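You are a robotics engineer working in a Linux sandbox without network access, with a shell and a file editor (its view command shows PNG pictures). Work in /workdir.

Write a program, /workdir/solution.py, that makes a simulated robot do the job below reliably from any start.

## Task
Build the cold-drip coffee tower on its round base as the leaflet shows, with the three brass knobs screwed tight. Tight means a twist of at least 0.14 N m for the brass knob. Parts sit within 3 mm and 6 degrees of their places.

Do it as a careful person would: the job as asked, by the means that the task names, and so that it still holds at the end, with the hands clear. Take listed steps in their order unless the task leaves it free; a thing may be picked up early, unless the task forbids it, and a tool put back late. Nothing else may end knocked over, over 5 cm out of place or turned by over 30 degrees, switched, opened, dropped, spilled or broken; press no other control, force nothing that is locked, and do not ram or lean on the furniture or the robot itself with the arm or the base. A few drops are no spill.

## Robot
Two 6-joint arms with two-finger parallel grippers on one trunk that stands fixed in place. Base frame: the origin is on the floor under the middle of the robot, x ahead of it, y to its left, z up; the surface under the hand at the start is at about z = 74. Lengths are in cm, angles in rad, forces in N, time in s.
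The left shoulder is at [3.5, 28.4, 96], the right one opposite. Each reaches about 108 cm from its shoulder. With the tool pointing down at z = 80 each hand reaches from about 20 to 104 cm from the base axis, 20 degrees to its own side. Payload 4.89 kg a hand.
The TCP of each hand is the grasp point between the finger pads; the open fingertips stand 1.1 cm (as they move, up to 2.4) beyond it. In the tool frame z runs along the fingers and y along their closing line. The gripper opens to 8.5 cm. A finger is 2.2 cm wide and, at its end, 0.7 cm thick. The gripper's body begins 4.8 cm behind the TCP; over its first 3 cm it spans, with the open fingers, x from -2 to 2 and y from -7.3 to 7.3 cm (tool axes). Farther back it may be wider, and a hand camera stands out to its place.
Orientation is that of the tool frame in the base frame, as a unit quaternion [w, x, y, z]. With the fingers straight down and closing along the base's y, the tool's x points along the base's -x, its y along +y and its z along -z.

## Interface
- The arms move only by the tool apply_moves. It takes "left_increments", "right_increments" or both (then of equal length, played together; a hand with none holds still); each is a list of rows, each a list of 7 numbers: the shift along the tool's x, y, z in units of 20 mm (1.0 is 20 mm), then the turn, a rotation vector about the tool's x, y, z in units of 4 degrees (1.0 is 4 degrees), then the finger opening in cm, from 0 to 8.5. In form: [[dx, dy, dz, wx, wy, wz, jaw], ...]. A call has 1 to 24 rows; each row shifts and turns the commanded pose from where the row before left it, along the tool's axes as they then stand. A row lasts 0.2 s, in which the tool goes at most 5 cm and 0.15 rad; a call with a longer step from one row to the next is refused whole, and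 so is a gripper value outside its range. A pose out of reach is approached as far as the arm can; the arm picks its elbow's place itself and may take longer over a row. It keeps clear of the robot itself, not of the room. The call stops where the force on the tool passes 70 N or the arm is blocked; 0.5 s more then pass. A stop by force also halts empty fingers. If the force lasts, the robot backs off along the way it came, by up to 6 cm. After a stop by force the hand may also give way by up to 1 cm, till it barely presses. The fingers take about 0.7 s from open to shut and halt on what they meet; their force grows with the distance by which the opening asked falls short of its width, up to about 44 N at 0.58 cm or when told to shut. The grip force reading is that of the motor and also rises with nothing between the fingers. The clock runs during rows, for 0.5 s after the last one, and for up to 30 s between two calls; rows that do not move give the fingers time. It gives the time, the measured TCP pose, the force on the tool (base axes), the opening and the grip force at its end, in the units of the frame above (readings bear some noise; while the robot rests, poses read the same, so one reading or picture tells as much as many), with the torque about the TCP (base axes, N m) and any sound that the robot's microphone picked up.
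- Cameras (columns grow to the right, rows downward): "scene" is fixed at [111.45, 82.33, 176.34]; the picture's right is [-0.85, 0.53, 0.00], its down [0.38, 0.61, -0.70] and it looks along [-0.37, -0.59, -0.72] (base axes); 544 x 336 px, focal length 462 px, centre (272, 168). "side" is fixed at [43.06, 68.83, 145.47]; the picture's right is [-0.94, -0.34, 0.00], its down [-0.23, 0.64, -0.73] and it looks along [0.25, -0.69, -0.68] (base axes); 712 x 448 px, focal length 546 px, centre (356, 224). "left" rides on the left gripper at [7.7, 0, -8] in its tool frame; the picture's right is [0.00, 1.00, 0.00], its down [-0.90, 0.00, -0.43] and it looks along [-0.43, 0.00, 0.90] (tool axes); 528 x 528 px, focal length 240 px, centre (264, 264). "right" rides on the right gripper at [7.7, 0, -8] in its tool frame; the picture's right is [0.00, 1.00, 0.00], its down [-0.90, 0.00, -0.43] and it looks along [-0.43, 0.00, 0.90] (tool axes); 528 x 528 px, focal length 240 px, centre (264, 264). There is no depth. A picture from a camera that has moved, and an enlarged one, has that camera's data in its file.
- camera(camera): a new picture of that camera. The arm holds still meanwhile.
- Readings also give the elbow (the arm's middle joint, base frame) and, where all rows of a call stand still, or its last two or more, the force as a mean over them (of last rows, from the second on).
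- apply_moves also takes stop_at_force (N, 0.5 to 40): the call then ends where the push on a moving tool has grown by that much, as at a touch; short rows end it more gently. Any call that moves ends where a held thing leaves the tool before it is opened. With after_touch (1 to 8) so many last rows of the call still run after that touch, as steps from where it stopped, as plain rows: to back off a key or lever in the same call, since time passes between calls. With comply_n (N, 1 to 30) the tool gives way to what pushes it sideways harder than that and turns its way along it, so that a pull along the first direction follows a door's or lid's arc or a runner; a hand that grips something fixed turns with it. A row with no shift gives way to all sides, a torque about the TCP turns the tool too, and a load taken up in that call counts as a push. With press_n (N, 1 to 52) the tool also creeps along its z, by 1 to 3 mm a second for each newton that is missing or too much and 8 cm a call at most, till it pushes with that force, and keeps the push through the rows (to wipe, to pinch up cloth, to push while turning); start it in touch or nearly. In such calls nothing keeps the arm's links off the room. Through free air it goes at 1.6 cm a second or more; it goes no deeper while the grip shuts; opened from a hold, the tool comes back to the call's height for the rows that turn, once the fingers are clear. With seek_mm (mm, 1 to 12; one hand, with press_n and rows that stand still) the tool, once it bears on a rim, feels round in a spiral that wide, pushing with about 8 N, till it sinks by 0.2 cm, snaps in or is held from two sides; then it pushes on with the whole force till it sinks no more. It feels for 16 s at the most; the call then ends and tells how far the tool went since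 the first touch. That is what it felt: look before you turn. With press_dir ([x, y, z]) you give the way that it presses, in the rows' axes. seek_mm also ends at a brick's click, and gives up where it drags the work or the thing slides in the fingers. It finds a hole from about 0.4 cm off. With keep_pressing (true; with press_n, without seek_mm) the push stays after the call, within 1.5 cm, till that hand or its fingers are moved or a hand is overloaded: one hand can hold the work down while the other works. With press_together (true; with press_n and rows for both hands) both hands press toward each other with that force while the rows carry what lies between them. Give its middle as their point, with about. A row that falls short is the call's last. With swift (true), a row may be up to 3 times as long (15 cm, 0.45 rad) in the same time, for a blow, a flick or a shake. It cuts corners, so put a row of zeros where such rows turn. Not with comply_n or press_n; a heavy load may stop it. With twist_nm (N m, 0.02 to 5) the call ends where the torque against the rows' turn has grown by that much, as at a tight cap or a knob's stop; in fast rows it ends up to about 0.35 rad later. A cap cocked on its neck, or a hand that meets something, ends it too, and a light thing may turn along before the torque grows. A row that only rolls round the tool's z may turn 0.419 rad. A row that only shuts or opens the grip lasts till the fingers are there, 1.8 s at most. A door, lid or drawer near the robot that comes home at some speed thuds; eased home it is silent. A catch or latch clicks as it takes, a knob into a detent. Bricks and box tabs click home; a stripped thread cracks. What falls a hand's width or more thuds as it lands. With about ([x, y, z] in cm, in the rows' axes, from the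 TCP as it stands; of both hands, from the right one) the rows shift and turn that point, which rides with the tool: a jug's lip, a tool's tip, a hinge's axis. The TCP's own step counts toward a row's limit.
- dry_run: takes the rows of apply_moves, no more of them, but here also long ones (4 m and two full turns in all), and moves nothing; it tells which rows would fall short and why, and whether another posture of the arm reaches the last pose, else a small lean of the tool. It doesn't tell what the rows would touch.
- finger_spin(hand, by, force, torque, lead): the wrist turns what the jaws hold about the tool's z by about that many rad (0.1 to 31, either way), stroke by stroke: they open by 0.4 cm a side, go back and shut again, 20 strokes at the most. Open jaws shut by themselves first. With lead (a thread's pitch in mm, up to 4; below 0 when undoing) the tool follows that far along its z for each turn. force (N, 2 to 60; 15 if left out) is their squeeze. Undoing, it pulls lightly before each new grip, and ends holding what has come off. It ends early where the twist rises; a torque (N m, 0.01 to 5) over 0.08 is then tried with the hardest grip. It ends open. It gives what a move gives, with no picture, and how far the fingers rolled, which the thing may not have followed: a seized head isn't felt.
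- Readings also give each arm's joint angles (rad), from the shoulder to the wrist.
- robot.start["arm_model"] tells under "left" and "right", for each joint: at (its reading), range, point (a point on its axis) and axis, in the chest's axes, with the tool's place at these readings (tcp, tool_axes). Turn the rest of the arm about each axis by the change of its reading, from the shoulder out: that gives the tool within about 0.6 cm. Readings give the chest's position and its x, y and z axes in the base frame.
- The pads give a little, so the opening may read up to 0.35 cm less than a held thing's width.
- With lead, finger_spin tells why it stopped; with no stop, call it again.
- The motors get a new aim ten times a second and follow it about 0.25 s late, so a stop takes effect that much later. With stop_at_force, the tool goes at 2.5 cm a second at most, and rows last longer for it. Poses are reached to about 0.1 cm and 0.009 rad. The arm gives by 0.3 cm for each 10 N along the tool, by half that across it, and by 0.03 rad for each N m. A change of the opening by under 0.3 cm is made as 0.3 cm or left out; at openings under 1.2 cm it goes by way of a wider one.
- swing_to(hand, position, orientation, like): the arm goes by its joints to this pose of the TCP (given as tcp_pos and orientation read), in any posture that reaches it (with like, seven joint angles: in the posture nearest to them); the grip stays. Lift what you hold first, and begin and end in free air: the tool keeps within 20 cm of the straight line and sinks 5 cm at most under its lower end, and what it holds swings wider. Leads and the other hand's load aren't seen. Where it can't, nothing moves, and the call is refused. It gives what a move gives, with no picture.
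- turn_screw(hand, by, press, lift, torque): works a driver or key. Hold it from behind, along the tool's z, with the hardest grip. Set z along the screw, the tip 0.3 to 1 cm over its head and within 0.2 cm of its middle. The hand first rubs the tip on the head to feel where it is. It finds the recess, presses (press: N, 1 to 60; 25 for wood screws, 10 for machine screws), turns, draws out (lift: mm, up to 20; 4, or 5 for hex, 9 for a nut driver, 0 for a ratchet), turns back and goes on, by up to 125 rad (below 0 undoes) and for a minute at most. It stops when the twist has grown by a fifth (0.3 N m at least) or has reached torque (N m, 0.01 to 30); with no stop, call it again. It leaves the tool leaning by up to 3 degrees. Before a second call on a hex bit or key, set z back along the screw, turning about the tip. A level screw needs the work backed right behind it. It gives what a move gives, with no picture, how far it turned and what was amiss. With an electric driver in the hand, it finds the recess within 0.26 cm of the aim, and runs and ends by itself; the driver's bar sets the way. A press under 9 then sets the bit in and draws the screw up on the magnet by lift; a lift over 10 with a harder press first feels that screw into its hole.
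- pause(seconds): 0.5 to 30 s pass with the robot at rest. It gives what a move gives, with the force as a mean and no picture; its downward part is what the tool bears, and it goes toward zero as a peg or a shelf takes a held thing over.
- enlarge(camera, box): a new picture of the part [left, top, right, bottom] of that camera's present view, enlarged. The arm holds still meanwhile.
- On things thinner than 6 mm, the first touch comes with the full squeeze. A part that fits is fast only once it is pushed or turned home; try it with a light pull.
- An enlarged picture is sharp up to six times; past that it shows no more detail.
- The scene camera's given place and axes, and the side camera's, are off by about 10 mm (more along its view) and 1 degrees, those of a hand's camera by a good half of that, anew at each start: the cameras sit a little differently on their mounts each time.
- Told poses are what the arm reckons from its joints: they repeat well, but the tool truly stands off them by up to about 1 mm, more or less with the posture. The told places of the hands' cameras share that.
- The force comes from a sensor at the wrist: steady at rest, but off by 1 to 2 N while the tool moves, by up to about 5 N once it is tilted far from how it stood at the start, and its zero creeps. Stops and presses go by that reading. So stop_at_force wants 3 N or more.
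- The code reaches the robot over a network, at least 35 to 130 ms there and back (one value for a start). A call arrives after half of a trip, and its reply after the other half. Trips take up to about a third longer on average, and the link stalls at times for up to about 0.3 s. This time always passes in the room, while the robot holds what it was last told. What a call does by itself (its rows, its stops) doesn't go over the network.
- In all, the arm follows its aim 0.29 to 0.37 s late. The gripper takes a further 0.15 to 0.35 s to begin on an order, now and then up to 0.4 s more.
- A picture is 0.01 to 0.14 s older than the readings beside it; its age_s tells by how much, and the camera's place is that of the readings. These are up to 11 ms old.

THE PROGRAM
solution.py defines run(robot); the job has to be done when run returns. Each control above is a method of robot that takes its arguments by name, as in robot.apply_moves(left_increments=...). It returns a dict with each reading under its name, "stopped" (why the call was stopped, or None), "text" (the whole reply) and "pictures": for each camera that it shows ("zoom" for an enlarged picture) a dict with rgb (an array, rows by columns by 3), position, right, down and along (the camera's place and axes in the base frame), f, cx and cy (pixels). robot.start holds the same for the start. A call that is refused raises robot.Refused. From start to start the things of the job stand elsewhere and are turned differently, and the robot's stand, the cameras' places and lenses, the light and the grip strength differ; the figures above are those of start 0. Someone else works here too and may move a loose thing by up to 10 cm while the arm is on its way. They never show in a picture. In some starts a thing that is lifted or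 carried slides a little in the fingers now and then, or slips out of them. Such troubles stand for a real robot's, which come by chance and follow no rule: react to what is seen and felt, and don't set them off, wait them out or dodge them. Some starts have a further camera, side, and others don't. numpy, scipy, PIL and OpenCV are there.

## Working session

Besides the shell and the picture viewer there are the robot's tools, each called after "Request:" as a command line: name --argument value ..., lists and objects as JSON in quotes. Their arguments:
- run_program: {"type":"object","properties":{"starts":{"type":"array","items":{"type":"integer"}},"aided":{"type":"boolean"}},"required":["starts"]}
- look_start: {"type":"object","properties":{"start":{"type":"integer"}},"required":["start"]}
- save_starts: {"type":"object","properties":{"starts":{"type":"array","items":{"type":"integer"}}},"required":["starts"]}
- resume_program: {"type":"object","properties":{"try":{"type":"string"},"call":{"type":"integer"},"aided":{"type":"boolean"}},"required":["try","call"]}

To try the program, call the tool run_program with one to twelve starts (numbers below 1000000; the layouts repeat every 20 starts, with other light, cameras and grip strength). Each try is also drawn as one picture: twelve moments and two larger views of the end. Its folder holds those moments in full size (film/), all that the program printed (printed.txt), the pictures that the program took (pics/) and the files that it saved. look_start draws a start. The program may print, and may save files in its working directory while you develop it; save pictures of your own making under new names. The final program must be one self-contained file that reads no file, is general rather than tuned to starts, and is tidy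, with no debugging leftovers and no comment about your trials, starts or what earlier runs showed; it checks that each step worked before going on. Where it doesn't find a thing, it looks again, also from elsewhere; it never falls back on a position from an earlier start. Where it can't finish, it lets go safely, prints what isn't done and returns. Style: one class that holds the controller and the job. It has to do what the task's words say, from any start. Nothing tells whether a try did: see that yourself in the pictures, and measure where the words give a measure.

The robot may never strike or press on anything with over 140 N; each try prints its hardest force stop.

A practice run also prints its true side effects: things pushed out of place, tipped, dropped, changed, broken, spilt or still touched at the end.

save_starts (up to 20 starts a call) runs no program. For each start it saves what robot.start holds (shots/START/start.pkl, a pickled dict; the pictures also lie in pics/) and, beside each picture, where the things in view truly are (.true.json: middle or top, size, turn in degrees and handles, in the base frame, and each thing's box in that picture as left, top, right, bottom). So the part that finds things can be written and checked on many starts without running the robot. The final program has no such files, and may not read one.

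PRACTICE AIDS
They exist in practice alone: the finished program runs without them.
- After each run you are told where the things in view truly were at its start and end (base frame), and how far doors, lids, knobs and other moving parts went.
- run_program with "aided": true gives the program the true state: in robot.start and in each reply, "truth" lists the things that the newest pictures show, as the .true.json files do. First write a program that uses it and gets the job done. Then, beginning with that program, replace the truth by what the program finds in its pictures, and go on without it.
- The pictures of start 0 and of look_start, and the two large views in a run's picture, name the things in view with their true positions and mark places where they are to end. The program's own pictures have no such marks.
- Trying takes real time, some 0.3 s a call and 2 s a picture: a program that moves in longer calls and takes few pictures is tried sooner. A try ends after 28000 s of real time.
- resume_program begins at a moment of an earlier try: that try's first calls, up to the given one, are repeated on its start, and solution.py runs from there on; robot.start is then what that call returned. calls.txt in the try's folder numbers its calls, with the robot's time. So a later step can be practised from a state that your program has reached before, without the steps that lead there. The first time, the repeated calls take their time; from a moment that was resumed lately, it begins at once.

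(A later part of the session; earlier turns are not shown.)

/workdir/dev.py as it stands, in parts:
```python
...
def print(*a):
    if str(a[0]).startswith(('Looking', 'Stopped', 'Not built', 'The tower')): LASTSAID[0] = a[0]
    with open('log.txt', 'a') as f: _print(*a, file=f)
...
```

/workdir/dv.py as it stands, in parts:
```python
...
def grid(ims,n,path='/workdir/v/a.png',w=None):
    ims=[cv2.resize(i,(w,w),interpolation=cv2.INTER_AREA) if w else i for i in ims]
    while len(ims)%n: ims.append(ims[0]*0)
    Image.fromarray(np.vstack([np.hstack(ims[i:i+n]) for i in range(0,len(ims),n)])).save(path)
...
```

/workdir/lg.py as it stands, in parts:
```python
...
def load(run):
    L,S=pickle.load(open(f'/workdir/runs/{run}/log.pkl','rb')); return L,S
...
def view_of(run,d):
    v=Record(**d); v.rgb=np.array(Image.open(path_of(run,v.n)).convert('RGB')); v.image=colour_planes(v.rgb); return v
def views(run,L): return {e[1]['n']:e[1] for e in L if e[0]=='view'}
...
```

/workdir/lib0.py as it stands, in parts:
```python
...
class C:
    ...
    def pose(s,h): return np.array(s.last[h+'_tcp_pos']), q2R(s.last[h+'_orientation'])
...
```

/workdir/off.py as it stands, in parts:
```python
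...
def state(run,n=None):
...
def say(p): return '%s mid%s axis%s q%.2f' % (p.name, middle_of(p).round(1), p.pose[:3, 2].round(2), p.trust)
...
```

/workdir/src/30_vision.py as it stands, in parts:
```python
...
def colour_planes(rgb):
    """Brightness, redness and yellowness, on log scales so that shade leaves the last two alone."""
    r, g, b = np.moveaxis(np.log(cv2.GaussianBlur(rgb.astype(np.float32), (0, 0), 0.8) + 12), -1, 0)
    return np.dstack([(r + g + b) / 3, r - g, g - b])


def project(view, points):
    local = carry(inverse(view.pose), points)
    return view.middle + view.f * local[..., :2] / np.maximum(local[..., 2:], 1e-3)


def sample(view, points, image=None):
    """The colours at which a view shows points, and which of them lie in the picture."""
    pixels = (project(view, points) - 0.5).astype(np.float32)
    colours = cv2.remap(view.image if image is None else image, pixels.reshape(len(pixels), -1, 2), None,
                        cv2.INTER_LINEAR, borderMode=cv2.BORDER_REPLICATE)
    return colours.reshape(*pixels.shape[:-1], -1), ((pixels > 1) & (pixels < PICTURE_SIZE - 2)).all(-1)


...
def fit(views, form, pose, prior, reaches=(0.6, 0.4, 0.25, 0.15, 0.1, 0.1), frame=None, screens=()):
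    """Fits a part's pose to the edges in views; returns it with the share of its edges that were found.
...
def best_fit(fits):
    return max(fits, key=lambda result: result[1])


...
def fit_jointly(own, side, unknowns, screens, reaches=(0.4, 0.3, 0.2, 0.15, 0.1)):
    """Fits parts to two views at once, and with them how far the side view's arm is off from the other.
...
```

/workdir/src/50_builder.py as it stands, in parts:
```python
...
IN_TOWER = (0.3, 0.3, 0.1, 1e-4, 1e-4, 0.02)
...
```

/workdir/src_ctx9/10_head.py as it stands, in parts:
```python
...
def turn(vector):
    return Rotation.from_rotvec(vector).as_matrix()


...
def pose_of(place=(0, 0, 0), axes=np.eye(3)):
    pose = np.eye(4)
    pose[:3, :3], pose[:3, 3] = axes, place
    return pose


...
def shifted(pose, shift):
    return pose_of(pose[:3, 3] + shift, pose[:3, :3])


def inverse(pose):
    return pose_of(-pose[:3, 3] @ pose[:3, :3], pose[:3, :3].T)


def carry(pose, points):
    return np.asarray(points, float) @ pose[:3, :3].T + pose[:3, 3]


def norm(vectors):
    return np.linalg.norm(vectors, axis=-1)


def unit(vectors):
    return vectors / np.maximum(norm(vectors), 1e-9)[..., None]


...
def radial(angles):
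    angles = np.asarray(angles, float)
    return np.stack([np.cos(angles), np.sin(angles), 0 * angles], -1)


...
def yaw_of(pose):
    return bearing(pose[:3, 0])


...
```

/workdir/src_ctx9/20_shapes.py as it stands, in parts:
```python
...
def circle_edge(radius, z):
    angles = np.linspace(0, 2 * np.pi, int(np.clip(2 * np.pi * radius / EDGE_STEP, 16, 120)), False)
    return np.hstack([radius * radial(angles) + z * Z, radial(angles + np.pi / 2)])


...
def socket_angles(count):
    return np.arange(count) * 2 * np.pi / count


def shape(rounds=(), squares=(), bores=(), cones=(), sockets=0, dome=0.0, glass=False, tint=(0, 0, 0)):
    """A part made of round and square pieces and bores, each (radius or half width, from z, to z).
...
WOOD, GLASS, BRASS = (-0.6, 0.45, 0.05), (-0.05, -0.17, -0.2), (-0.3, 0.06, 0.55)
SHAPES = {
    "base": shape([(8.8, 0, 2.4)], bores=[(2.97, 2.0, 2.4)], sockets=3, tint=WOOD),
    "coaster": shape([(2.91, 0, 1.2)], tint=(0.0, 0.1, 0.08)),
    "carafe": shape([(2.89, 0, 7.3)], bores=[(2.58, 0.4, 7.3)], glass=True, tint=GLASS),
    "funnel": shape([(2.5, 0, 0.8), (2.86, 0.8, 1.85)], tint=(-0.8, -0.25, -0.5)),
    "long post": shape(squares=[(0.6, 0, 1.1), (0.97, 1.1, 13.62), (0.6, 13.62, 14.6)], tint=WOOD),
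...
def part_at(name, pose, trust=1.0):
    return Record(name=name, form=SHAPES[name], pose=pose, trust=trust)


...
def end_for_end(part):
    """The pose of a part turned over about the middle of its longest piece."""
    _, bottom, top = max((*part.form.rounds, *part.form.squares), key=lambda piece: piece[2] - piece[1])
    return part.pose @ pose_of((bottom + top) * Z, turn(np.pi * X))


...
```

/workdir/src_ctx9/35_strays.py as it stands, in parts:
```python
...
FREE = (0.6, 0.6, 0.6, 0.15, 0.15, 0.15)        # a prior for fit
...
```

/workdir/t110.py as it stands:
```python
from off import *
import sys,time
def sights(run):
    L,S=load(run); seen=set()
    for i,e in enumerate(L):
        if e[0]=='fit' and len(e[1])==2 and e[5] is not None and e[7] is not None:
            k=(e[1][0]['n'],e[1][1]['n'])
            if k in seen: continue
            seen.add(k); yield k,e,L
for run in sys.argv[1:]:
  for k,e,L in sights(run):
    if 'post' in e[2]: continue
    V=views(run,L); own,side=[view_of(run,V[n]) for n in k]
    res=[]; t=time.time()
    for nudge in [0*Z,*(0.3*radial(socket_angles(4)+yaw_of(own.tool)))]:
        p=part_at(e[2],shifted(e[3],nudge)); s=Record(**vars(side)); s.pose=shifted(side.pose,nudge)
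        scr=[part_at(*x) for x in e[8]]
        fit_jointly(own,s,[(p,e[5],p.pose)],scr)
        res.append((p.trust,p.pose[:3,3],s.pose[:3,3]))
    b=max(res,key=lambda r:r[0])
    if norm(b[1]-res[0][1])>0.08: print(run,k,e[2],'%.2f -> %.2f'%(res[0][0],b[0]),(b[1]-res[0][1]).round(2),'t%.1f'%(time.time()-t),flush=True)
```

View /workdir/v/a.png

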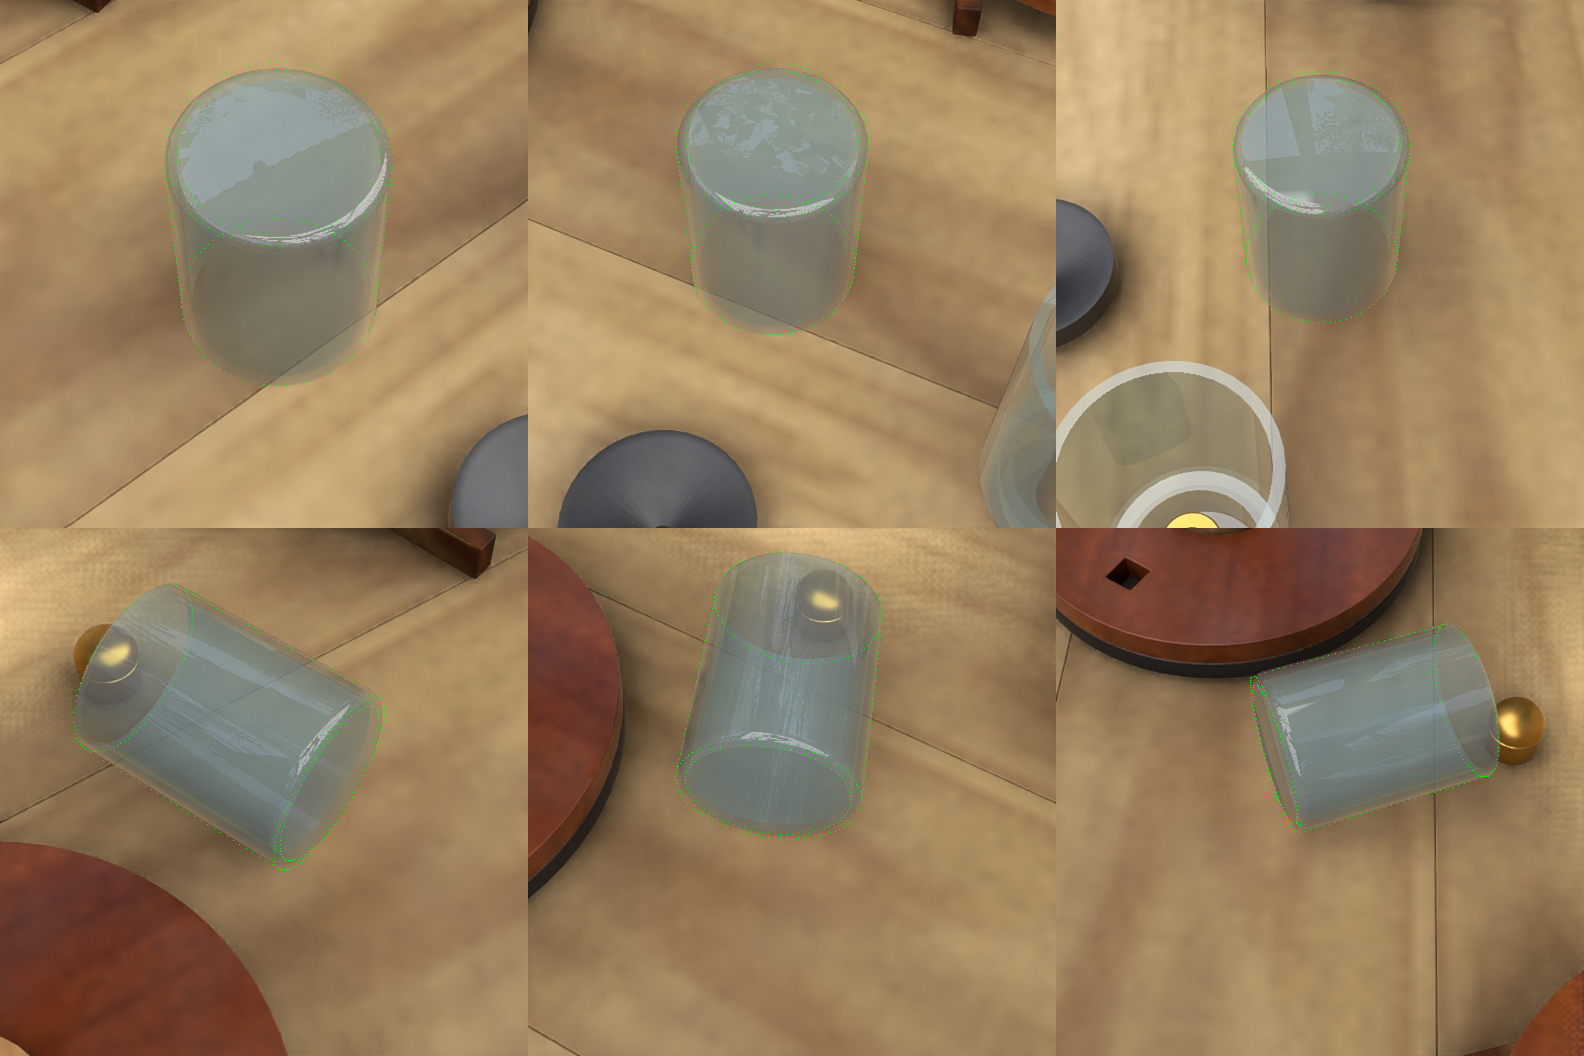

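```bash
cd /workdir && python3 - <<'E'
from off import *
run='029_start420'
L,S=load(run)
last=None
for n in sorted(S):
    b,_=state(run,n)
    s=[(say(p), p.pose[:3,3].round(2).tolist()) for p in b.loose if p.name=='valve stem']
    if s!=last: print(n,s)
    last=s
E
grep -a "stem\|valve" runs/029_start420/log.txt | cut -c1-200 | head -8
```

```text
75 [('valve stem mid[64.  32.6 81.3] axis[0. 0. 1.] q0.61', [63.96, 32.59, 74.7])]
904 []
== valve stem #901 t1629 cpu135 left grade 14.0 pick [63.6 32.7 88.3] lean [ -0. -16.] yaw -12 goal [72.3 -3.3 99.5] axis [0. 0. 1.] lean [  0. -16.] yaw -20
      fit valve stem [904] q0.26 d[-0.27 -2.29  0.01] r[-0.  0.  0.]
Looking again: the valve stem is not where it was.
STOCK at 904 Looking again: the valve stem is not where it was.
  SEARCH [920, 923, 926, 929, 932, 935] ['valve stem']
  NEAR [87.   1.3 74. ] [941, 945, 949] valve stem mid[82.5  3.4 83.1] axis[-0.16  0.13  0.98] q0.11 cpu 28
  NEAR [94.2 -3.4 74. ] [954, 958, 963] valve stem mid[95.2 -6.4 78.5] axis[-0.73 -0.16  0.66] q0.21 cpu 30
  NEAR [80.2  8.3 74. ] [968, 972, 977] valve stem mid[79.9  7.9 82.1] axis[ 0.04 -0.02  1.  ] q0.11 cpu 28
```

```bash
cd /workdir && cat > t113.py <<'E'
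from off import *
import sys,glob,os
out=[]
for d in sorted(glob.glob('runs/02*_start*'))+sorted(glob.glob('runs/019*')):
    run=os.path.basename(d)
    try: txt=open(d+'/log.txt',errors='ignore').read()
    except: continue
    for l in txt.split('\n'):
        if 'NEAR' in l and any(w in l for w in('carafe','brew cyl','flask mid')) and float(l.split(' q')[1][:4])>0.3: print(run,l[:150])
E
python3 t113.py
```

```text
023_start301   NEAR [ 56.2 -23.2  74. ] [368, 370, 372] brew cylinder mid[ 56.  -25.1  77. ] axis[-0.19 -0.96  0.18] q0.44 cpu 21
023_start301   NEAR [66.3 -1.9 76.3] [395, 397, 399] brew cylinder mid[75.7 -5.  79.8] axis[ 0.   -1.   -0.05] q0.32 cpu 51
023_start301   NEAR [ 48.5 -55.5  74. ] [431, 433, 435] brew cylinder mid[ 48.6 -55.4  78.3] axis[ 0. -0.  1.] q0.62 cpu 12
023_start302   NEAR [51.5  5.9 74. ] [146, 148, 150] carafe mid[51.5  6.1 77.6] axis[-0. -0.  1.] q0.65 cpu 13
023_start302   NEAR [62.2  9.1 74. ] [192, 194, 196] carafe mid[61.9  9.1 80. ] axis[-0. -0.  1.] q0.68 cpu 11
023_start304   NEAR [ 78.2 -23.1  74. ] [756, 758, 760] flask mid[ 76.3 -21.1  76.9] axis[ 0.7  -0.71 -0.  ] q0.52 cpu 10
023_start304   NEAR [ 77.  -38.6  74. ] [784, 786, 788] flask mid[ 77.  -38.5  76.9] axis[0.26 0.97 0.  ] q0.48 cpu 10
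023_start304   NEAR [ 70.  -14.4  74. ] [810, 812, 814] flask mid[ 70.  -14.4  79. ] axis[0. 0. 1.] q0.58 cpu 13
024_start309   NEAR [ 54.8 -54.9  74. ] [257, 259, 261] brew cylinder mid[ 54.7 -54.9  78.3] axis[-0. -0.  1.] q0.51 cpu 13
024_start310   NEAR [ 63.  -28.2  74. ] [89, 91, 93] carafe mid[ 63.  -26.7  76.9] axis[ 0. -1. -0.] q0.43 cpu 13
024_start310   NEAR [ 85.8 -52.7  74.3] [115, 117, 119] carafe mid[ 85.7 -52.7  77.6] axis[-0.  0.  1.] q0.71 cpu 12
024_start312   NEAR [ 83.  -49.2  74.3] [602, 604, 606] flask mid[ 83.  -49.3  79. ] axis[ 0. -0.  1.] q0.53 cpu 12
024_start312   NEAR [ 63.  -50.5  74.3] [625, 627, 629] flask mid[ 63.  -50.5  79. ] axis[ 0. -0.  1.] q0.58 cpu 13
024_start312   NEAR [ 86.8 -47.2  74.3] [650, 652, 654] flask mid[ 86.7 -47.3  79. ] axis[ 0. -0.  1.] q0.47 cpu 12
024_start312   NEAR [ 63.  -50.5  74.3] [672, 674, 676] flask mid[ 62.8 -50.5  79. ] axis[ 0. -0.  1.] q0.58 cpu 13
024_start312   NEAR [ 86.5 -47.   74.3] [695, 697, 699] flask mid[ 86.5 -46.9  79. ] axis[ 0. -0.  1.] q0.51 cpu 12
024_start312   NEAR [ 63.  -50.5  74.3] [718, 720, 722] flask mid[ 63.  -50.5  79. ] axis[ 0. -0.  1.] q0.56 cpu 14
024_start312   NEAR [ 86.8 -47.2  74.3] [743, 745, 747] flask mid[ 86.7 -47.2  79. ] axis[ 0. -0.  1.] q0.49 cpu 13
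024_start312   NEAR [ 63.  -50.5  74.3] [768, 770, 772] flask mid[ 62.9 -50.5  79. ] axis[ 0. -0.  1.] q0.59 cpu 14
024_start312   NEAR [ 87.  -47.2  74.3] [792, 794, 796] flask mid[ 87.  -47.3  79. ] axis[ 0. -0.  1.] q0.51 cpu 12
025_start316   NEAR [ 74.5 -15.7  74. ] [103, 105, 107] carafe mid[ 74.7 -15.7  77.6] axis[-0.  0.  1.] q0.57 cpu 15
025_start316   NEAR [57.3 14.  74. ] [380, 382, 384] brew cylinder mid[57.3 13.9 78.3] axis[ 0. -0.  1.] q0.53 cpu 22
025_start318   NEAR [ 68.5 -16.5  74. ] [241, 243, 245] brew cylinder mid[ 69.3 -14.7  77.6] axis[-0.34 -0.88 -0.33] q0.53 cpu 15
025_start318   NEAR [ 68.5 -16.3  74. ] [273, 275, 277] brew cylinder mid[ 69.1 -14.7  77.5] axis[-0.35 -0.88 -0.33] q0.52 cpu 14
025_start318   NEAR [ 84.5 -50.8  74.3] [299, 301, 303] brew cylinder mid[ 84.6 -50.8  78.3] axis[-0. -0.  1.] q0.65 cpu 11
027_start408   NEAR [ 71.  -20.6  74. ] [289, 291, 293] carafe mid[ 71.2 -20.7  77.7] axis[-0.  0.  1.] q0.63 cpu 16
027_start409   NEAR [61. -5. 74.] [109, 111, 113] carafe mid[61.1 -5.  77.7] axis[ 0. -0.  1.] q0.65 cpu 13
027_start409   NEAR [61.  -5.2 74. ] [146, 148, 150] carafe mid[61.1 -5.1 77.6] axis[-0. -0.  1.] q0.65 cpu 12
027_start412   NEAR [ 75.  -46.7  74. ] [584, 586, 588] flask mid[ 75.  -46.7  79. ] axis[ 0. -0.  1.] q0.60 cpu 13
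027_start415   NEAR [ 72.5 -41.2  74. ] [609, 611, 613] flask mid[ 72.1 -41.2  79. ] axis[-0.  0.  1.] q0.58 cpu 14
029_start409   NEAR [72.8 -5.8 74. ] [168, 172, 176] carafe mid[74.6 -5.1 76.9] axis[-0.94 -0.35 -0.  ] q0.43 cpu 11
029_start409   NEAR [ 64.  -14.3  74.3] [203, 207, 211] carafe mid[ 63.9 -14.1  77.7] axis[ 0. -0.  1.] q0.36 cpu 11
029_start409   NEAR [ 64.  -14.3  74. ] [245, 249, 253] carafe mid[ 63.9 -14.1  77.6] axis[ 0. -0.  1.] q0.36 cpu 12
029_start409   NEAR [ 64.2 -14.3  74. ] [348, 352, 356] carafe mid[ 63.9 -14.1  77.7] axis[ 0. -0.  1.] q0.36 cpu 12
029_start409   NEAR [ 63.8 -14.3  74. ] [451, 455, 459] carafe mid[ 63.9 -14.1  77.7] axis[ 0. -0.  1.] q0.36 cpu 11
029_start417   NEAR [ 59.5 -50.4  74. ] [868, 872, 876] flask mid[ 59.  -50.3  79. ] axis[ 0. -0.  1.] q0.57 cpu 13
```

```bash
cd /workdir && cat > t114.py <<'E'
from off import *
cases=[('023_start302',146,0),('023_start302',192,0),('024_start310',89,0),('024_start310',115,0),('025_start316',103,0),('027_start408',289,0),('027_start409',109,0),('029_start409',168,1),('029_start409',203,1),
('023_start301',368,0),('023_start301',431,0),('025_start318',241,0),('025_start316',380,0),('023_start304',756,0),('023_start304',784,0),('023_start304',810,0),('029_start417',868,0)]
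C=[]
for run,n,flip in cases:
    L,S=load(run)
    e=[e for e in L if e[0]=='fit' and e[5] is None and e[1] and e[1][0]['n']==n][0]
    vs=[view_of(run,v) for v in e[1]]; p=part_at(e[2],e[4][0],e[4][1]); th=[(t[0],t[1]) for t in e[8]]
    if flip: p.pose=end_for_end(p)
    C.append((run,n,[{k:v for k,v in vars(x).items() if k!='image'} for x in vs],p.name,p.pose,th)); load.cache_clear()
pickle.dump(C,open('glass.pkl','wb'))
E
python3 t114.py; cat > t115.py <<'E'
from off import *
C=pickle.load(open('glass.pkl','rb'))
def V(ds):
    vs=[Record(**d) for d in ds]
    for v in vs: v.image=colour_planes(v.rgb)
    return vs
def ends(vs,p):
    disc=np.linspace(0.5,0.8*p.form.bores[0][0],4)[:,None,None]*radial(socket_angles(24))
    return np.array([[np.median(sample(v,carry(p.pose,disc+z*Z))[0].reshape(-1,3),0)-v.table for z in (0.2,p.form.height)] for v in vs])
if __name__=='__main__':
  for run,n,ds,name,pose,th in C:
    vs=V(ds); p=part_at(name,pose); E=ends(vs,p)
    print(run,n,name,pose[2,2].round(1),'closed',-E[:,0,1:].sum(1).round(2),'open',-E[:,1,1:].sum(1).round(2))
E
python3 t115.py
```

```text
023_start302 146 carafe 1.0 closed [0.41 0.4  0.49] open [0.26 0.28 0.25]
023_start302 192 carafe 1.0 closed [0.47 0.43 0.55] open [0.34 0.32 0.31]
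024_start310 89 carafe -0.0 closed [0.44 0.47 0.53] open [0.41 0.26 0.46]
024_start310 115 carafe 1.0 closed [0.36 0.44 0.39] open [0.2  0.23 0.24]
025_start316 103 carafe 1.0 closed [0.38 0.41 0.4 ] open [0.19 0.26 0.26]
027_start408 289 carafe 1.0 closed [0.42 0.44 0.41] open [0.3  0.27 0.29]
027_start409 109 carafe 1.0 closed [0.37 0.38 0.44] open [0.24 0.32 0.26]
029_start409 168 carafe 0.0 closed [0.4  0.52 0.3 ] open [0.4  0.41 0.41]
029_start409 203 carafe -1.0 closed [0.54 0.52 0.52] open [0.29 0.33 0.32]
023_start301 368 brew cylinder 0.2 closed [0.54 0.51 0.51] open [0.37 0.42 0.44]
023_start301 431 brew cylinder 1.0 closed [0.42 0.5  0.44] open [0.22 0.25 0.28]
025_start318 241 brew cylinder -0.3 closed [0.48 0.49 0.53] open [0.4  0.4  0.45]
025_start316 380 brew cylinder 1.0 closed [0.43 0.39 0.43] open [0.19 0.28 0.28]
023_start304 756 flask -0.0 closed [0.3  0.44 0.42] open [0.36 0.39 0.45]
023_start304 784 flask 0.0 closed [0.4  0.41 0.34] open [0.45 0.42 0.4 ]
023_start304 810 flask 1.0 closed [0.31 0.35 0.34] open [0.2  0.26 0.27]
029_start417 868 flask 1.0 closed [0.34 0.32 0.36] open [0.18 0.22 0.26]
```

```bash
cd /workdir && python3 - <<'E'
from t115 import *
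ims=[]
for i in (7,2):
    run,n,ds,name,pose,th=C[i]
    for v in V(ds):
        px=project(v,carry(pose,SHAPES[name].edges[:,:3])); c=((px.min(0)+px.max(0))/2).astype(int); h=int(np.ptp(px,axis=0).max()/2+12)
        a=np.pad(v.rgb,((100,100),(100,100),(0,0)))[c[1]-h+100:c[1]+h+100,c[0]-h+100:c[0]+h+100]
        a=np.clip((cv2.resize(a,(528,528),interpolation=cv2.INTER_CUBIC).astype(float)-70)*2.2,0,255).astype(np.uint8); ims.append(a[::-1,::-1])
grid(ims,3)
E
```

```text
(no output)
```

View /workdir/v/a.png

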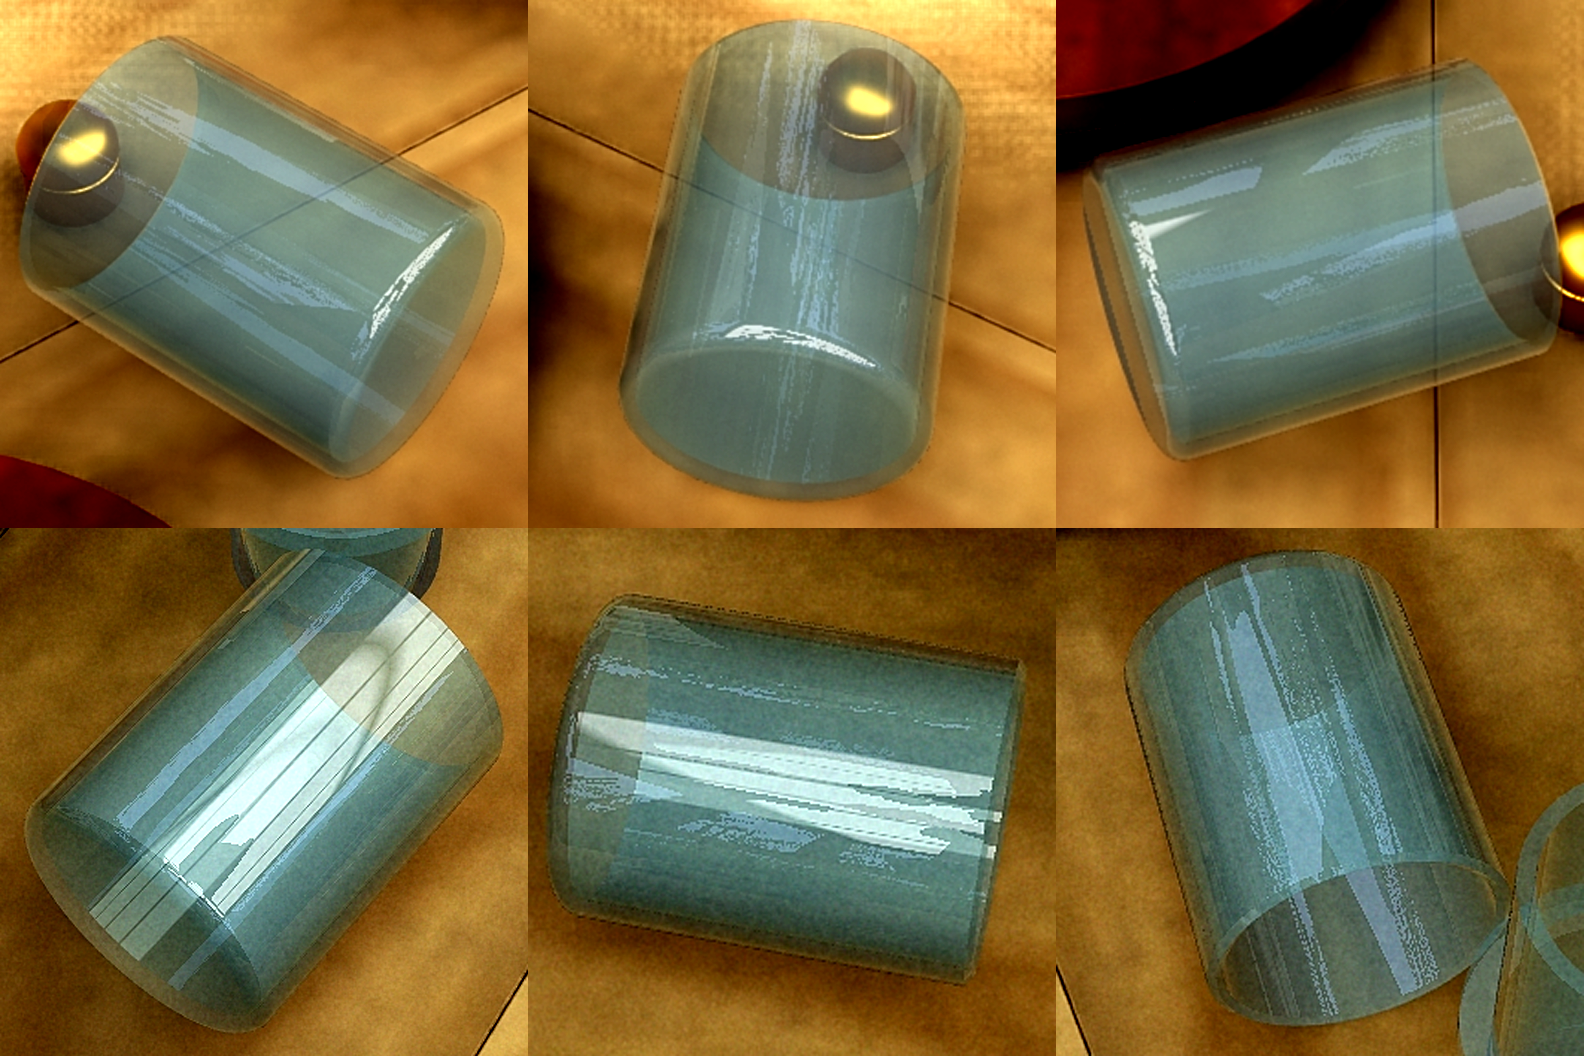

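```bash
cd /workdir && cat > t116.py <<'E'
from t115 import *
def openness(views, part):
    out, steps = radial(socket_angles(48)), []
    rim = (part.form.bores[0][0] + 0.15) * out + part.form.height * Z
    for view in views:
        sight = unit(carry(inverse(part.pose), view.pose[:3, 3]) - rim)
        across = unit(out - np.sum(out * sight, 1)[:, None] * sight)
        (within, beside), _ = sample(view, carry(part.pose, [rim - 0.45 * across, rim + 0.45 * across]))
        steps.extend((within - beside)[sight[:, 2] * np.sum(out * sight, 1) > 0.2, 1:].sum(1))
    return np.median([0, *steps])
forms={'old':SHAPES['carafe'],
 'a':shape([(2.89, 0.4, 7.3),(2.6,0,0.4)], bores=[(2.58, 0.4, 7.3)], glass=True, tint=GLASS),
 'b':shape([(2.89, 0.25, 7.3)], bores=[(2.58, 0.4, 7.3)], glass=True, tint=GLASS),
 'c':shape([(2.89, 0.35, 7.3)], bores=[(2.58, 0.4, 7.3)], glass=True, tint=GLASS),
 }
for k,(r,z) in dict(d=(2.75,0.15),e=(2.8,0.2),f=(2.7,0.1)).items():
    f=shape([(2.89, 0.25, 7.3)], bores=[(2.58, 0.4, 7.3)], glass=True, tint=GLASS); f.edges=np.vstack([circle_edge(r,z),circle_edge(2.89,7.3),circle_edge(2.58,7.3)]); forms[k]=f
for run,n,ds,name,pose,th in C:
    vs=V(ds); p=part_at(name,pose); q=part_at(name,pose@pose_of(p.form.height*Z,turn(np.pi*X)))
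    s=''
    if name=='carafe':
        for k,f in forms.items():
            a,b=(fit(vs,f,x.pose,FREE,(0.3,0.2,0.15,0.1)) for x in (p,q)); s+=' %s %.2f/%.2f'%(k,a[1],b[1])
    print(run,n,name,pose[2,2].round(1),'open %.3f closed %.3f'%(openness(vs,p),openness(vs,q)),s)
E
python3 t116.py
```

```text
023_start302 146 carafe 1.0 open 0.058 closed -0.170  old 0.67/0.60 a 0.63/0.50 b 0.69/0.62 c 0.69/0.66 d 0.71/0.51 e 0.72/0.52 f 0.69/0.51
023_start302 192 carafe 1.0 open 0.052 closed -0.163  old 0.75/0.70 a 0.77/0.60 b 0.80/0.75 c 0.81/0.78 d 0.80/0.62 e 0.83/0.62 f 0.80/0.61
024_start310 89 carafe -0.0 open 0.068 closed 0.022  old 0.51/0.39 a 0.44/0.39 b 0.47/0.47 c 0.47/0.43 d 0.41/0.47 e 0.42/0.48 f 0.45/0.47
024_start310 115 carafe 1.0 open 0.031 closed -0.192  old 0.73/0.66 a 0.70/0.56 b 0.75/0.68 c 0.75/0.53 d 0.78/0.58 e 0.78/0.59 f 0.74/0.57
025_start316 103 carafe 1.0 open 0.046 closed -0.155  old 0.58/0.52 a 0.56/0.49 b 0.61/0.57 c 0.62/0.55 d 0.64/0.51 e 0.66/0.50 f 0.64/0.46
027_start408 289 carafe 1.0 open 0.074 closed -0.180  old 0.63/0.55 a 0.60/0.46 b 0.66/0.61 c 0.66/0.63 d 0.67/0.46 e 0.69/0.46 f 0.63/0.44
027_start409 109 carafe 1.0 open 0.034 closed -0.169  old 0.65/0.58 a 0.60/0.49 b 0.69/0.58 c 0.69/0.57 d 0.72/0.50 e 0.72/0.49 f 0.67/0.49
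029_start409 168 carafe 0.0 open 0.099 closed 0.045  old 0.40/0.48 a 0.42/0.33 b 0.43/0.36 c 0.39/0.39 d 0.44/0.39 e 0.42/0.36 f 0.45/0.35
029_start409 203 carafe -1.0 open 0.056 closed -0.193  old 0.37/0.39 a 0.49/0.38 b 0.45/0.51 c 0.45/0.51 d 0.44/0.35 e 0.46/0.31 f 0.42/0.38
023_start301 368 brew cylinder 0.2 open 0.114 closed -0.025 
023_start301 431 brew cylinder 1.0 open 0.036 closed -0.045 
025_start318 241 brew cylinder -0.3 open 0.090 closed 0.037 
025_start316 380 brew cylinder 1.0 open 0.023 closed -0.047 
023_start304 756 flask -0.0 open 0.101 closed -0.013 
023_start304 784 flask 0.0 open 0.087 closed -0.071 
023_start304 810 flask 1.0 open 0.095 closed -0.003 
029_start417 868 flask 1.0 open 0.052 closed -0.002 
```

```bash
cd /workdir && cat > t117.py <<'E'
from off import *
import sys,time
sys.argv,runs=sys.argv[:1],sys.argv[1:]
from t110 import sights
for run in runs:
  for k,e,L in sights(run):
    if not SHAPES[e[2]].glass: continue
    V=views(run,L); own,side=[view_of(run,V[n]) for n in k]
    res=[]; scr=[part_at(*x) for x in e[8]]
    for nudge in [0*Z,*(0.3*radial(socket_angles(4)+yaw_of(own.tool)))]:
        p=part_at(e[2],shifted(e[3],nudge)); s=Record(**vars(side)); s.pose=shifted(side.pose,nudge)
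        fit_jointly(own,s,[(p,e[5],p.pose)],scr)
        res.append((p.trust,p.pose[:3,3],s.pose[:3,3]))
    b=max(res,key=lambda r:r[0]); t=time.time()
    fs=[fit([own],SHAPES[e[2]],shifted(e[3],d*own.pose[:3,0]*(1,1,0)),IN_TOWER,(0.25,0.15,0.1),screens=scr) for d in (0,-0.3,0.3)]
    p=part_at(e[2],best_fit(fs)[0]); s=Record(**vars(side)); t=time.time()-t
    fit_jointly(own,s,[(p,e[5],p.pose)],scr)
    if norm(b[1]-res[0][1])>0.08 or norm(p.pose[:3,3]-res[0][1])>0.08: print(run,k,e[2],'%.2f -> %.2f'%(res[0][0],b[0]),(b[1]-res[0][1]).round(2),'own %.2f'%p.trust,(p.pose[:3,3]-res[0][1]).round(2),np.round([f[1] for f in fs],2),'t%.1f'%t,flush=True)
  load.cache_clear()
E
(python3 t117.py 029_start419 029_start411 029_start425 027_start410 > /tmp/a.txt & python3 t117.py 029_start418 029_start423 026_start400 026_start401 > /tmp/b.txt; wait); tail -n +15 /tmp/a.txt; cat /tmp/b.txt; cat src/40_hand.py | sed -n 150,297p
```

```text
029_start419 (248, 249) carafe 0.64 -> 0.72 [-0.01 -0.3  -0.04] own 0.70 [-0.01 -0.3  -0.04] [0.62 0.8  0.48] t0.1
029_start419 (253, 254) carafe 0.61 -> 0.70 [-0.02 -0.3  -0.03] own 0.70 [-0.02 -0.3  -0.03] [0.59 0.79 0.44] t0.1
029_start419 (260, 261) carafe 0.63 -> 0.72 [ 0.01 -0.29 -0.02] own 0.70 [ 0.01 -0.29 -0.02] [0.61 0.81 0.45] t0.1
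029_start419 (265, 266) carafe 0.63 -> 0.71 [ 0.03 -0.3  -0.02] own 0.71 [ 0.02 -0.3  -0.01] [0.61 0.81 0.42] t0.1
029_start411 (213, 214) carafe 0.73 -> 0.74 [-0.08  0.04 -0.02] own 0.70 [-0.01  0.01  0.04] [0.72 0.43 0.64] t0.1
029_start411 (226, 227) carafe 0.74 -> 0.79 [-0.12  0.09  0.  ] own 0.74 [-0.    0.    0.01] [0.82 0.5  0.56] t0.1
029_start411 (543, 544) brew cylinder 0.79 -> 0.80 [-0.05 -0.12  0.06] own 0.67 [-0.04 -0.13  0.08] [0.75 0.72 0.43] t0.3
029_start411 (829, 830) flask 0.49 -> 0.65 [ 0.09 -0.3   0.03] own 0.65 [ 0.09 -0.29  0.03] [0.35 0.69 0.27] t0.5
029_start411 (832, 833) flask 0.50 -> 0.64 [ 0.03 -0.32  0.01] own 0.63 [ 0.03 -0.32  0.01] [0.34 0.64 0.23] t0.6
029_start411 (838, 839) flask 0.49 -> 0.64 [-0.01 -0.29  0.02] own 0.63 [-0.01 -0.29  0.03] [0.31 0.62 0.23] t0.6
029_start411 (841, 842) flask 0.50 -> 0.64 [-0.06 -0.3   0.01] own 0.64 [-0.06 -0.3   0.02] [0.36 0.64 0.25] t0.6
029_start411 (847, 848) flask 0.50 -> 0.64 [-0.05 -0.29  0.05] own 0.65 [-0.04 -0.28  0.05] [0.35 0.63 0.25] t0.6
029_start411 (852, 853) flask 0.49 -> 0.65 [-0.06 -0.29  0.02] own 0.64 [-0.07 -0.29  0.03] [0.34 0.64 0.26] t0.6
029_start425 (217, 218) carafe 0.75 -> 0.80 [-0.04 -0.1   0.08] own 0.75 [-0.01 -0.01  0.01] [0.62 0.37 0.6 ] t0.1
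029_start425 (895, 896) flask 0.63 -> 0.66 [ 0.03  0.11 -0.08] own 0.63 [-0.   -0.02  0.01] [0.61 0.28 0.27] t0.6
029_start418 (214, 215) carafe 0.71 -> 0.77 [-0.02 -0.1   0.08] own 0.72 [-0.   -0.02  0.02] [0.72 0.35 0.37] t0.1
029_start418 (431, 432) brew cylinder 0.74 -> 0.75 [ 0.02  0.11 -0.07] own 0.74 [-0.   -0.01  0.01] [0.75 0.36 0.48] t0.3
029_start418 (742, 743) flask 0.55 -> 0.56 [-0.03 -0.11  0.08] own 0.56 [-0.   -0.02  0.02] [0.52 0.31 0.34] t0.6
029_start418 (744, 745) flask 0.55 -> 0.62 [ 0.07  0.25 -0.02] own 0.55 [-0.   -0.01  0.01] [0.47 0.3  0.34] t0.6
029_start423 (140, 141) carafe 0.84 -> 0.85 [ 0.09 -0.02  0.03] own 0.83 [0.02 0.01 0.02] [0.89 0.5  0.54] t0.1
029_start423 (226, 227) carafe 0.75 -> 0.76 [-0.08 -0.19  0.02] own 0.77 [-0.   -0.02  0.01] [0.78 0.37 0.69] t0.1
029_start423 (753, 754) flask 0.62 -> 0.63 [-0.03 -0.1   0.06] own 0.62 [-0.   -0.01  0.01] [0.61 0.3  0.36] t0.5
026_start400 (187, 188) carafe 0.64 -> 0.71 [-0.08 -0.15  0.06] own 0.64 [-0.   -0.    0.01] [0.59 0.32 0.58] t0.1
026_start401 (226, 227) carafe 0.76 -> 0.77 [-0.04 -0.12  0.07] own 0.76 [-0. -0.  0.] [0.68 0.67 0.51] t0.1
    step_of("base", None, 0.0, []),
    step_of("coaster", "base", 2.0, [0.4]),
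    step_of("carafe", "base", 3.2, [0.1], home=0.6, play=0.2),
    step_of("funnel", "carafe", 6.5, [0.8]),
    *(step_of("long post", "base", 1.3, [1.1], angle) for angle in socket_angles(3)),
    step_of("middle shelf", "long post", 13.6, [1.1]),
    step_of("brew cylinder", "middle shelf", -2.17, [3.55]),
    step_of("basket", "brew cylinder", 3.0, [5.5]),
    step_of("shower disk", "basket", 5.97, [0.75]),
    *(step_of("short post", "middle shelf", 0.3, [1.1], angle + np.pi / 3) for angle in socket_angles(3)),
    step_of("top shelf", "short post", 10.6, [2.5, 1.0]),
    *(step_of("knob", "top shelf", 1.4, [1.05], angle, home=0.85) for angle in socket_angles(3)),
    step_of("flask", "top shelf", -0.75, [2.15]),
    step_of("valve stem", "flask", 0.4, [9.6, 3.5]),
    step_of("flask lid", "flask", 9.2, [4.4, 0.8], guide="valve stem"),
])]


def last_step_for(name):
    return [step for step in STEPS if step.name == name][-1]


def carry_height(step):
    """How far over its seat a part is brought in from the side."""
    return step.catches[0] + 2.0


def in_rack(name):
    return any(name == kind for kind, _ in RACK)


def named(things, *names):
    return [thing for thing in things if thing.name in names]


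def symmetry(form):
    """How many ways round a part fits its place; 0 for any way."""
    return form.sockets or 4 * bool(form.squares)


def ways_round(form, pose):
    return [pose @ upright(0 * Z, angle) for angle in socket_angles(symmetry(form) or 18)]


def seat_on(tower, step):
    """The pose in which a step's part is to end; tower holds the parts that are in place, by step number."""
    supports = [tower[number].pose for number in sorted(tower) if tower[number].name == step.support]
    if len(supports) > 1:
        return through(SOCKET_RADIUS * radial(socket_angles(3)), [carry(pose, step.seat * Z) for pose in supports])
    if step.socket is None:
        return supports[0] @ pose_of(step.seat * Z)
    return supports[0] @ upright(step.seat * Z + SOCKET_RADIUS * radial(step.socket), step.socket)


def built_up(tower, step):
    """A tower as it will stand when a step's turn comes."""
    tower = dict(tower)
    for earlier in STEPS[1:step.number]:
        tower.setdefault(earlier.number, part_at(earlier.name, seat_on(tower, earlier)))
    return tower


# ---------------------------------------------------------------- grips

TILTS = np.radians([0, 8, 16, -16, 24, 32, -32, 40])


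def grip_pose(name, middle, tilt, depth):
    """The tool's pose in a part's frame when the fingertips reach a depth past a point of it."""
    return pose_of(middle, tool_axes(0, tilt)) @ pose_of((depth - tip_length(HOLDS[name].width)) * Z)


def grip_set(name, grips, costs, slack):
    """Grips repeated all round a part, what each costs, and the opening with which the fingers come to it."""
    spins = np.array([upright(0 * Z, spin) for spin in socket_angles(4 if SHAPES[name].squares else 18)])
    return Record(grips=(spins[:, None] @ np.array(grips)).reshape(-1, 4, 4), costs=np.tile(costs, len(spins)),
                  opening=min(HOLDS[name].width + slack, WIDE_OPEN))


@cache
def top_grips(name):
    """The usual grips on the top of a part, one set for each tilt."""
    grip, sets = HOLDS[name], []
    for tilt in TILTS:
        z = grip.floor + grip.depth * np.cos(tilt) + 1.1 * np.sin(abs(tilt))
        grips = [grip_pose(name, side * Y + z * Z, tilt, grip.depth) for side in sorted({grip.side, -grip.side})]
        sets.append(grip_set(name, grips, [10 * abs(tilt)] * len(grips), 1.6 if grip.side else 2.2))
    return sets


@cache
def slant_grips(name):
    """Grips from any side and anywhere along a part, for one that has fallen; one set for each tilt."""
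    form, width, sets = SHAPES[name], HOLDS[name].width, []
    bands = [piece[1:] for piece in (*form.rounds, *form.squares) if abs(2 * piece[0] - width) < 0.2]
    tip, balls = tip_length(width), hand_balls(width)
    for (low, high), tilt in product(bands, np.radians(np.arange(-150, 151, 7.5))):
        beyond, grips, costs = 0.7 if high - low < 3 else -1.0, [], []
        for z, depth in product(np.linspace(low - beyond, high + beyond, 7), np.arange(-0.5, 1.4, 0.2)):
            grip = grip_pose(name, z * Z, tilt, depth)
            band, body = (carry(inverse(grip), p) for p in (np.arange(low, high, 0.1)[:, None] * Z, form.body))
            covered = np.clip(np.minimum(1.1 - np.abs(band[:, 0]), tip - band[:, 2]), 0, 0.5).sum() / 5
            in_palm = (np.abs(body[:, 0]) < 2.4) & (body[:, 2] < tip - 5.2)
            in_part = depth_in(form, carry(grip, balls[:, :3])) + balls[:, 3] >= 0.25
            if covered > 0.2 and not in_palm.any() and not in_part.any():
                grips.append(grip)
                costs.append(7 + 1.5 / min(covered, 1.5) + 0.1 * abs(z - (low + 3 * high) / 4))
        sets += [grip_set(name, grips, costs, 1.2)] if grips else []
    return sets


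def hover_height(part, tools):
    """How far over tool poses that grip a part the fingertips are clear of it."""
    tips = tools[..., 2, 3] + tip_length(HOLDS[part.name].width) * tools[..., 2, 2] - 1.1 * np.abs(tools[..., 2, 0])
    return body_of(part)[:, 2].max() + 2.0 - tips


def drawn_back(poses, distance):
    """Tool poses moved as straight up as the fingers can slide along what is between them."""
    poses = np.array(poses)
    poses[..., :3, 3] += np.expand_dims(distance, -1) * unit(Z - poses[..., :3, 1] * poses[..., 2:3, 1])
    return poses


def grades(hand, poses, rise, gaps, things, other_arm, margin):
    """How good tool poses are, reached from rise above them; minus infinity where they will not do.

    gaps holds the fingers' openings, shut and open. The first of things is the base: far from it, where walls
    and the leaflet may stand, the hand may hardly lean outward.
    """
    lean, roll = np.arccos(np.clip(-poses[:, 2, 2], -1, 1)), np.abs(poses[:, 2, 1])
    ahead = bearing((poses[:, :3, 3] - ARM_FOOT[hand]).T)
    yaw = np.arctan2(-poses[:, 1, 0] - poses[:, 0, 1], poses[:, 1, 1] - poses[:, 0, 0])
    twist = np.abs(wrap(yaw - ahead) + 0.3 * ahead)
    balls, handle = hand_balls(gaps[0]), -27 * poses[:, :3, 2]
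    heights = poses[:, 2, :3] @ balls[:, :3].T + poses[:, 2, 3:] - balls[:, 3] - TABLE
    x, y, z = (poses[:, :3, 3] + handle - things[0].pose[:3, 3]).T
    outward = (x > 18) & (handle[:, 0] > 8) & (z < 32) | (np.abs(y) > 45) & (handle[:, 1] * np.sign(y) > 8)
    fine = (lean < 1.15) & (roll < 0.6) & (twist < 2.0) & (heights.min(1) > 0.12) & ~outward
    lowness = np.maximum(2.5 - heights[:, balls[:, 3] > 1.7].min(1), 0)
    grade = 12 - twist - 2 * roll - 4 * np.maximum(lean - 0.7, 0) - lowness
    if fine.any():
        ends = [drawn_back(poses, share * rise)[fine] for share in (0, 0.5, 1)]
        room = np.min([clearance(*arm_balls(hand, end, gaps[1]), things, other_arm) for end in ends], 0)
        reach = np.min([spare_reach(hand, end) for end in ends], 0)
        grade[fine] += 1.5 * np.minimum(room, 1.8) + 0.4 * np.minimum(reach, 4)
        fine[fine] = (room >= margin) & (reach >= 1.0)
    return np.where(fine, grade, -np.inf)
```

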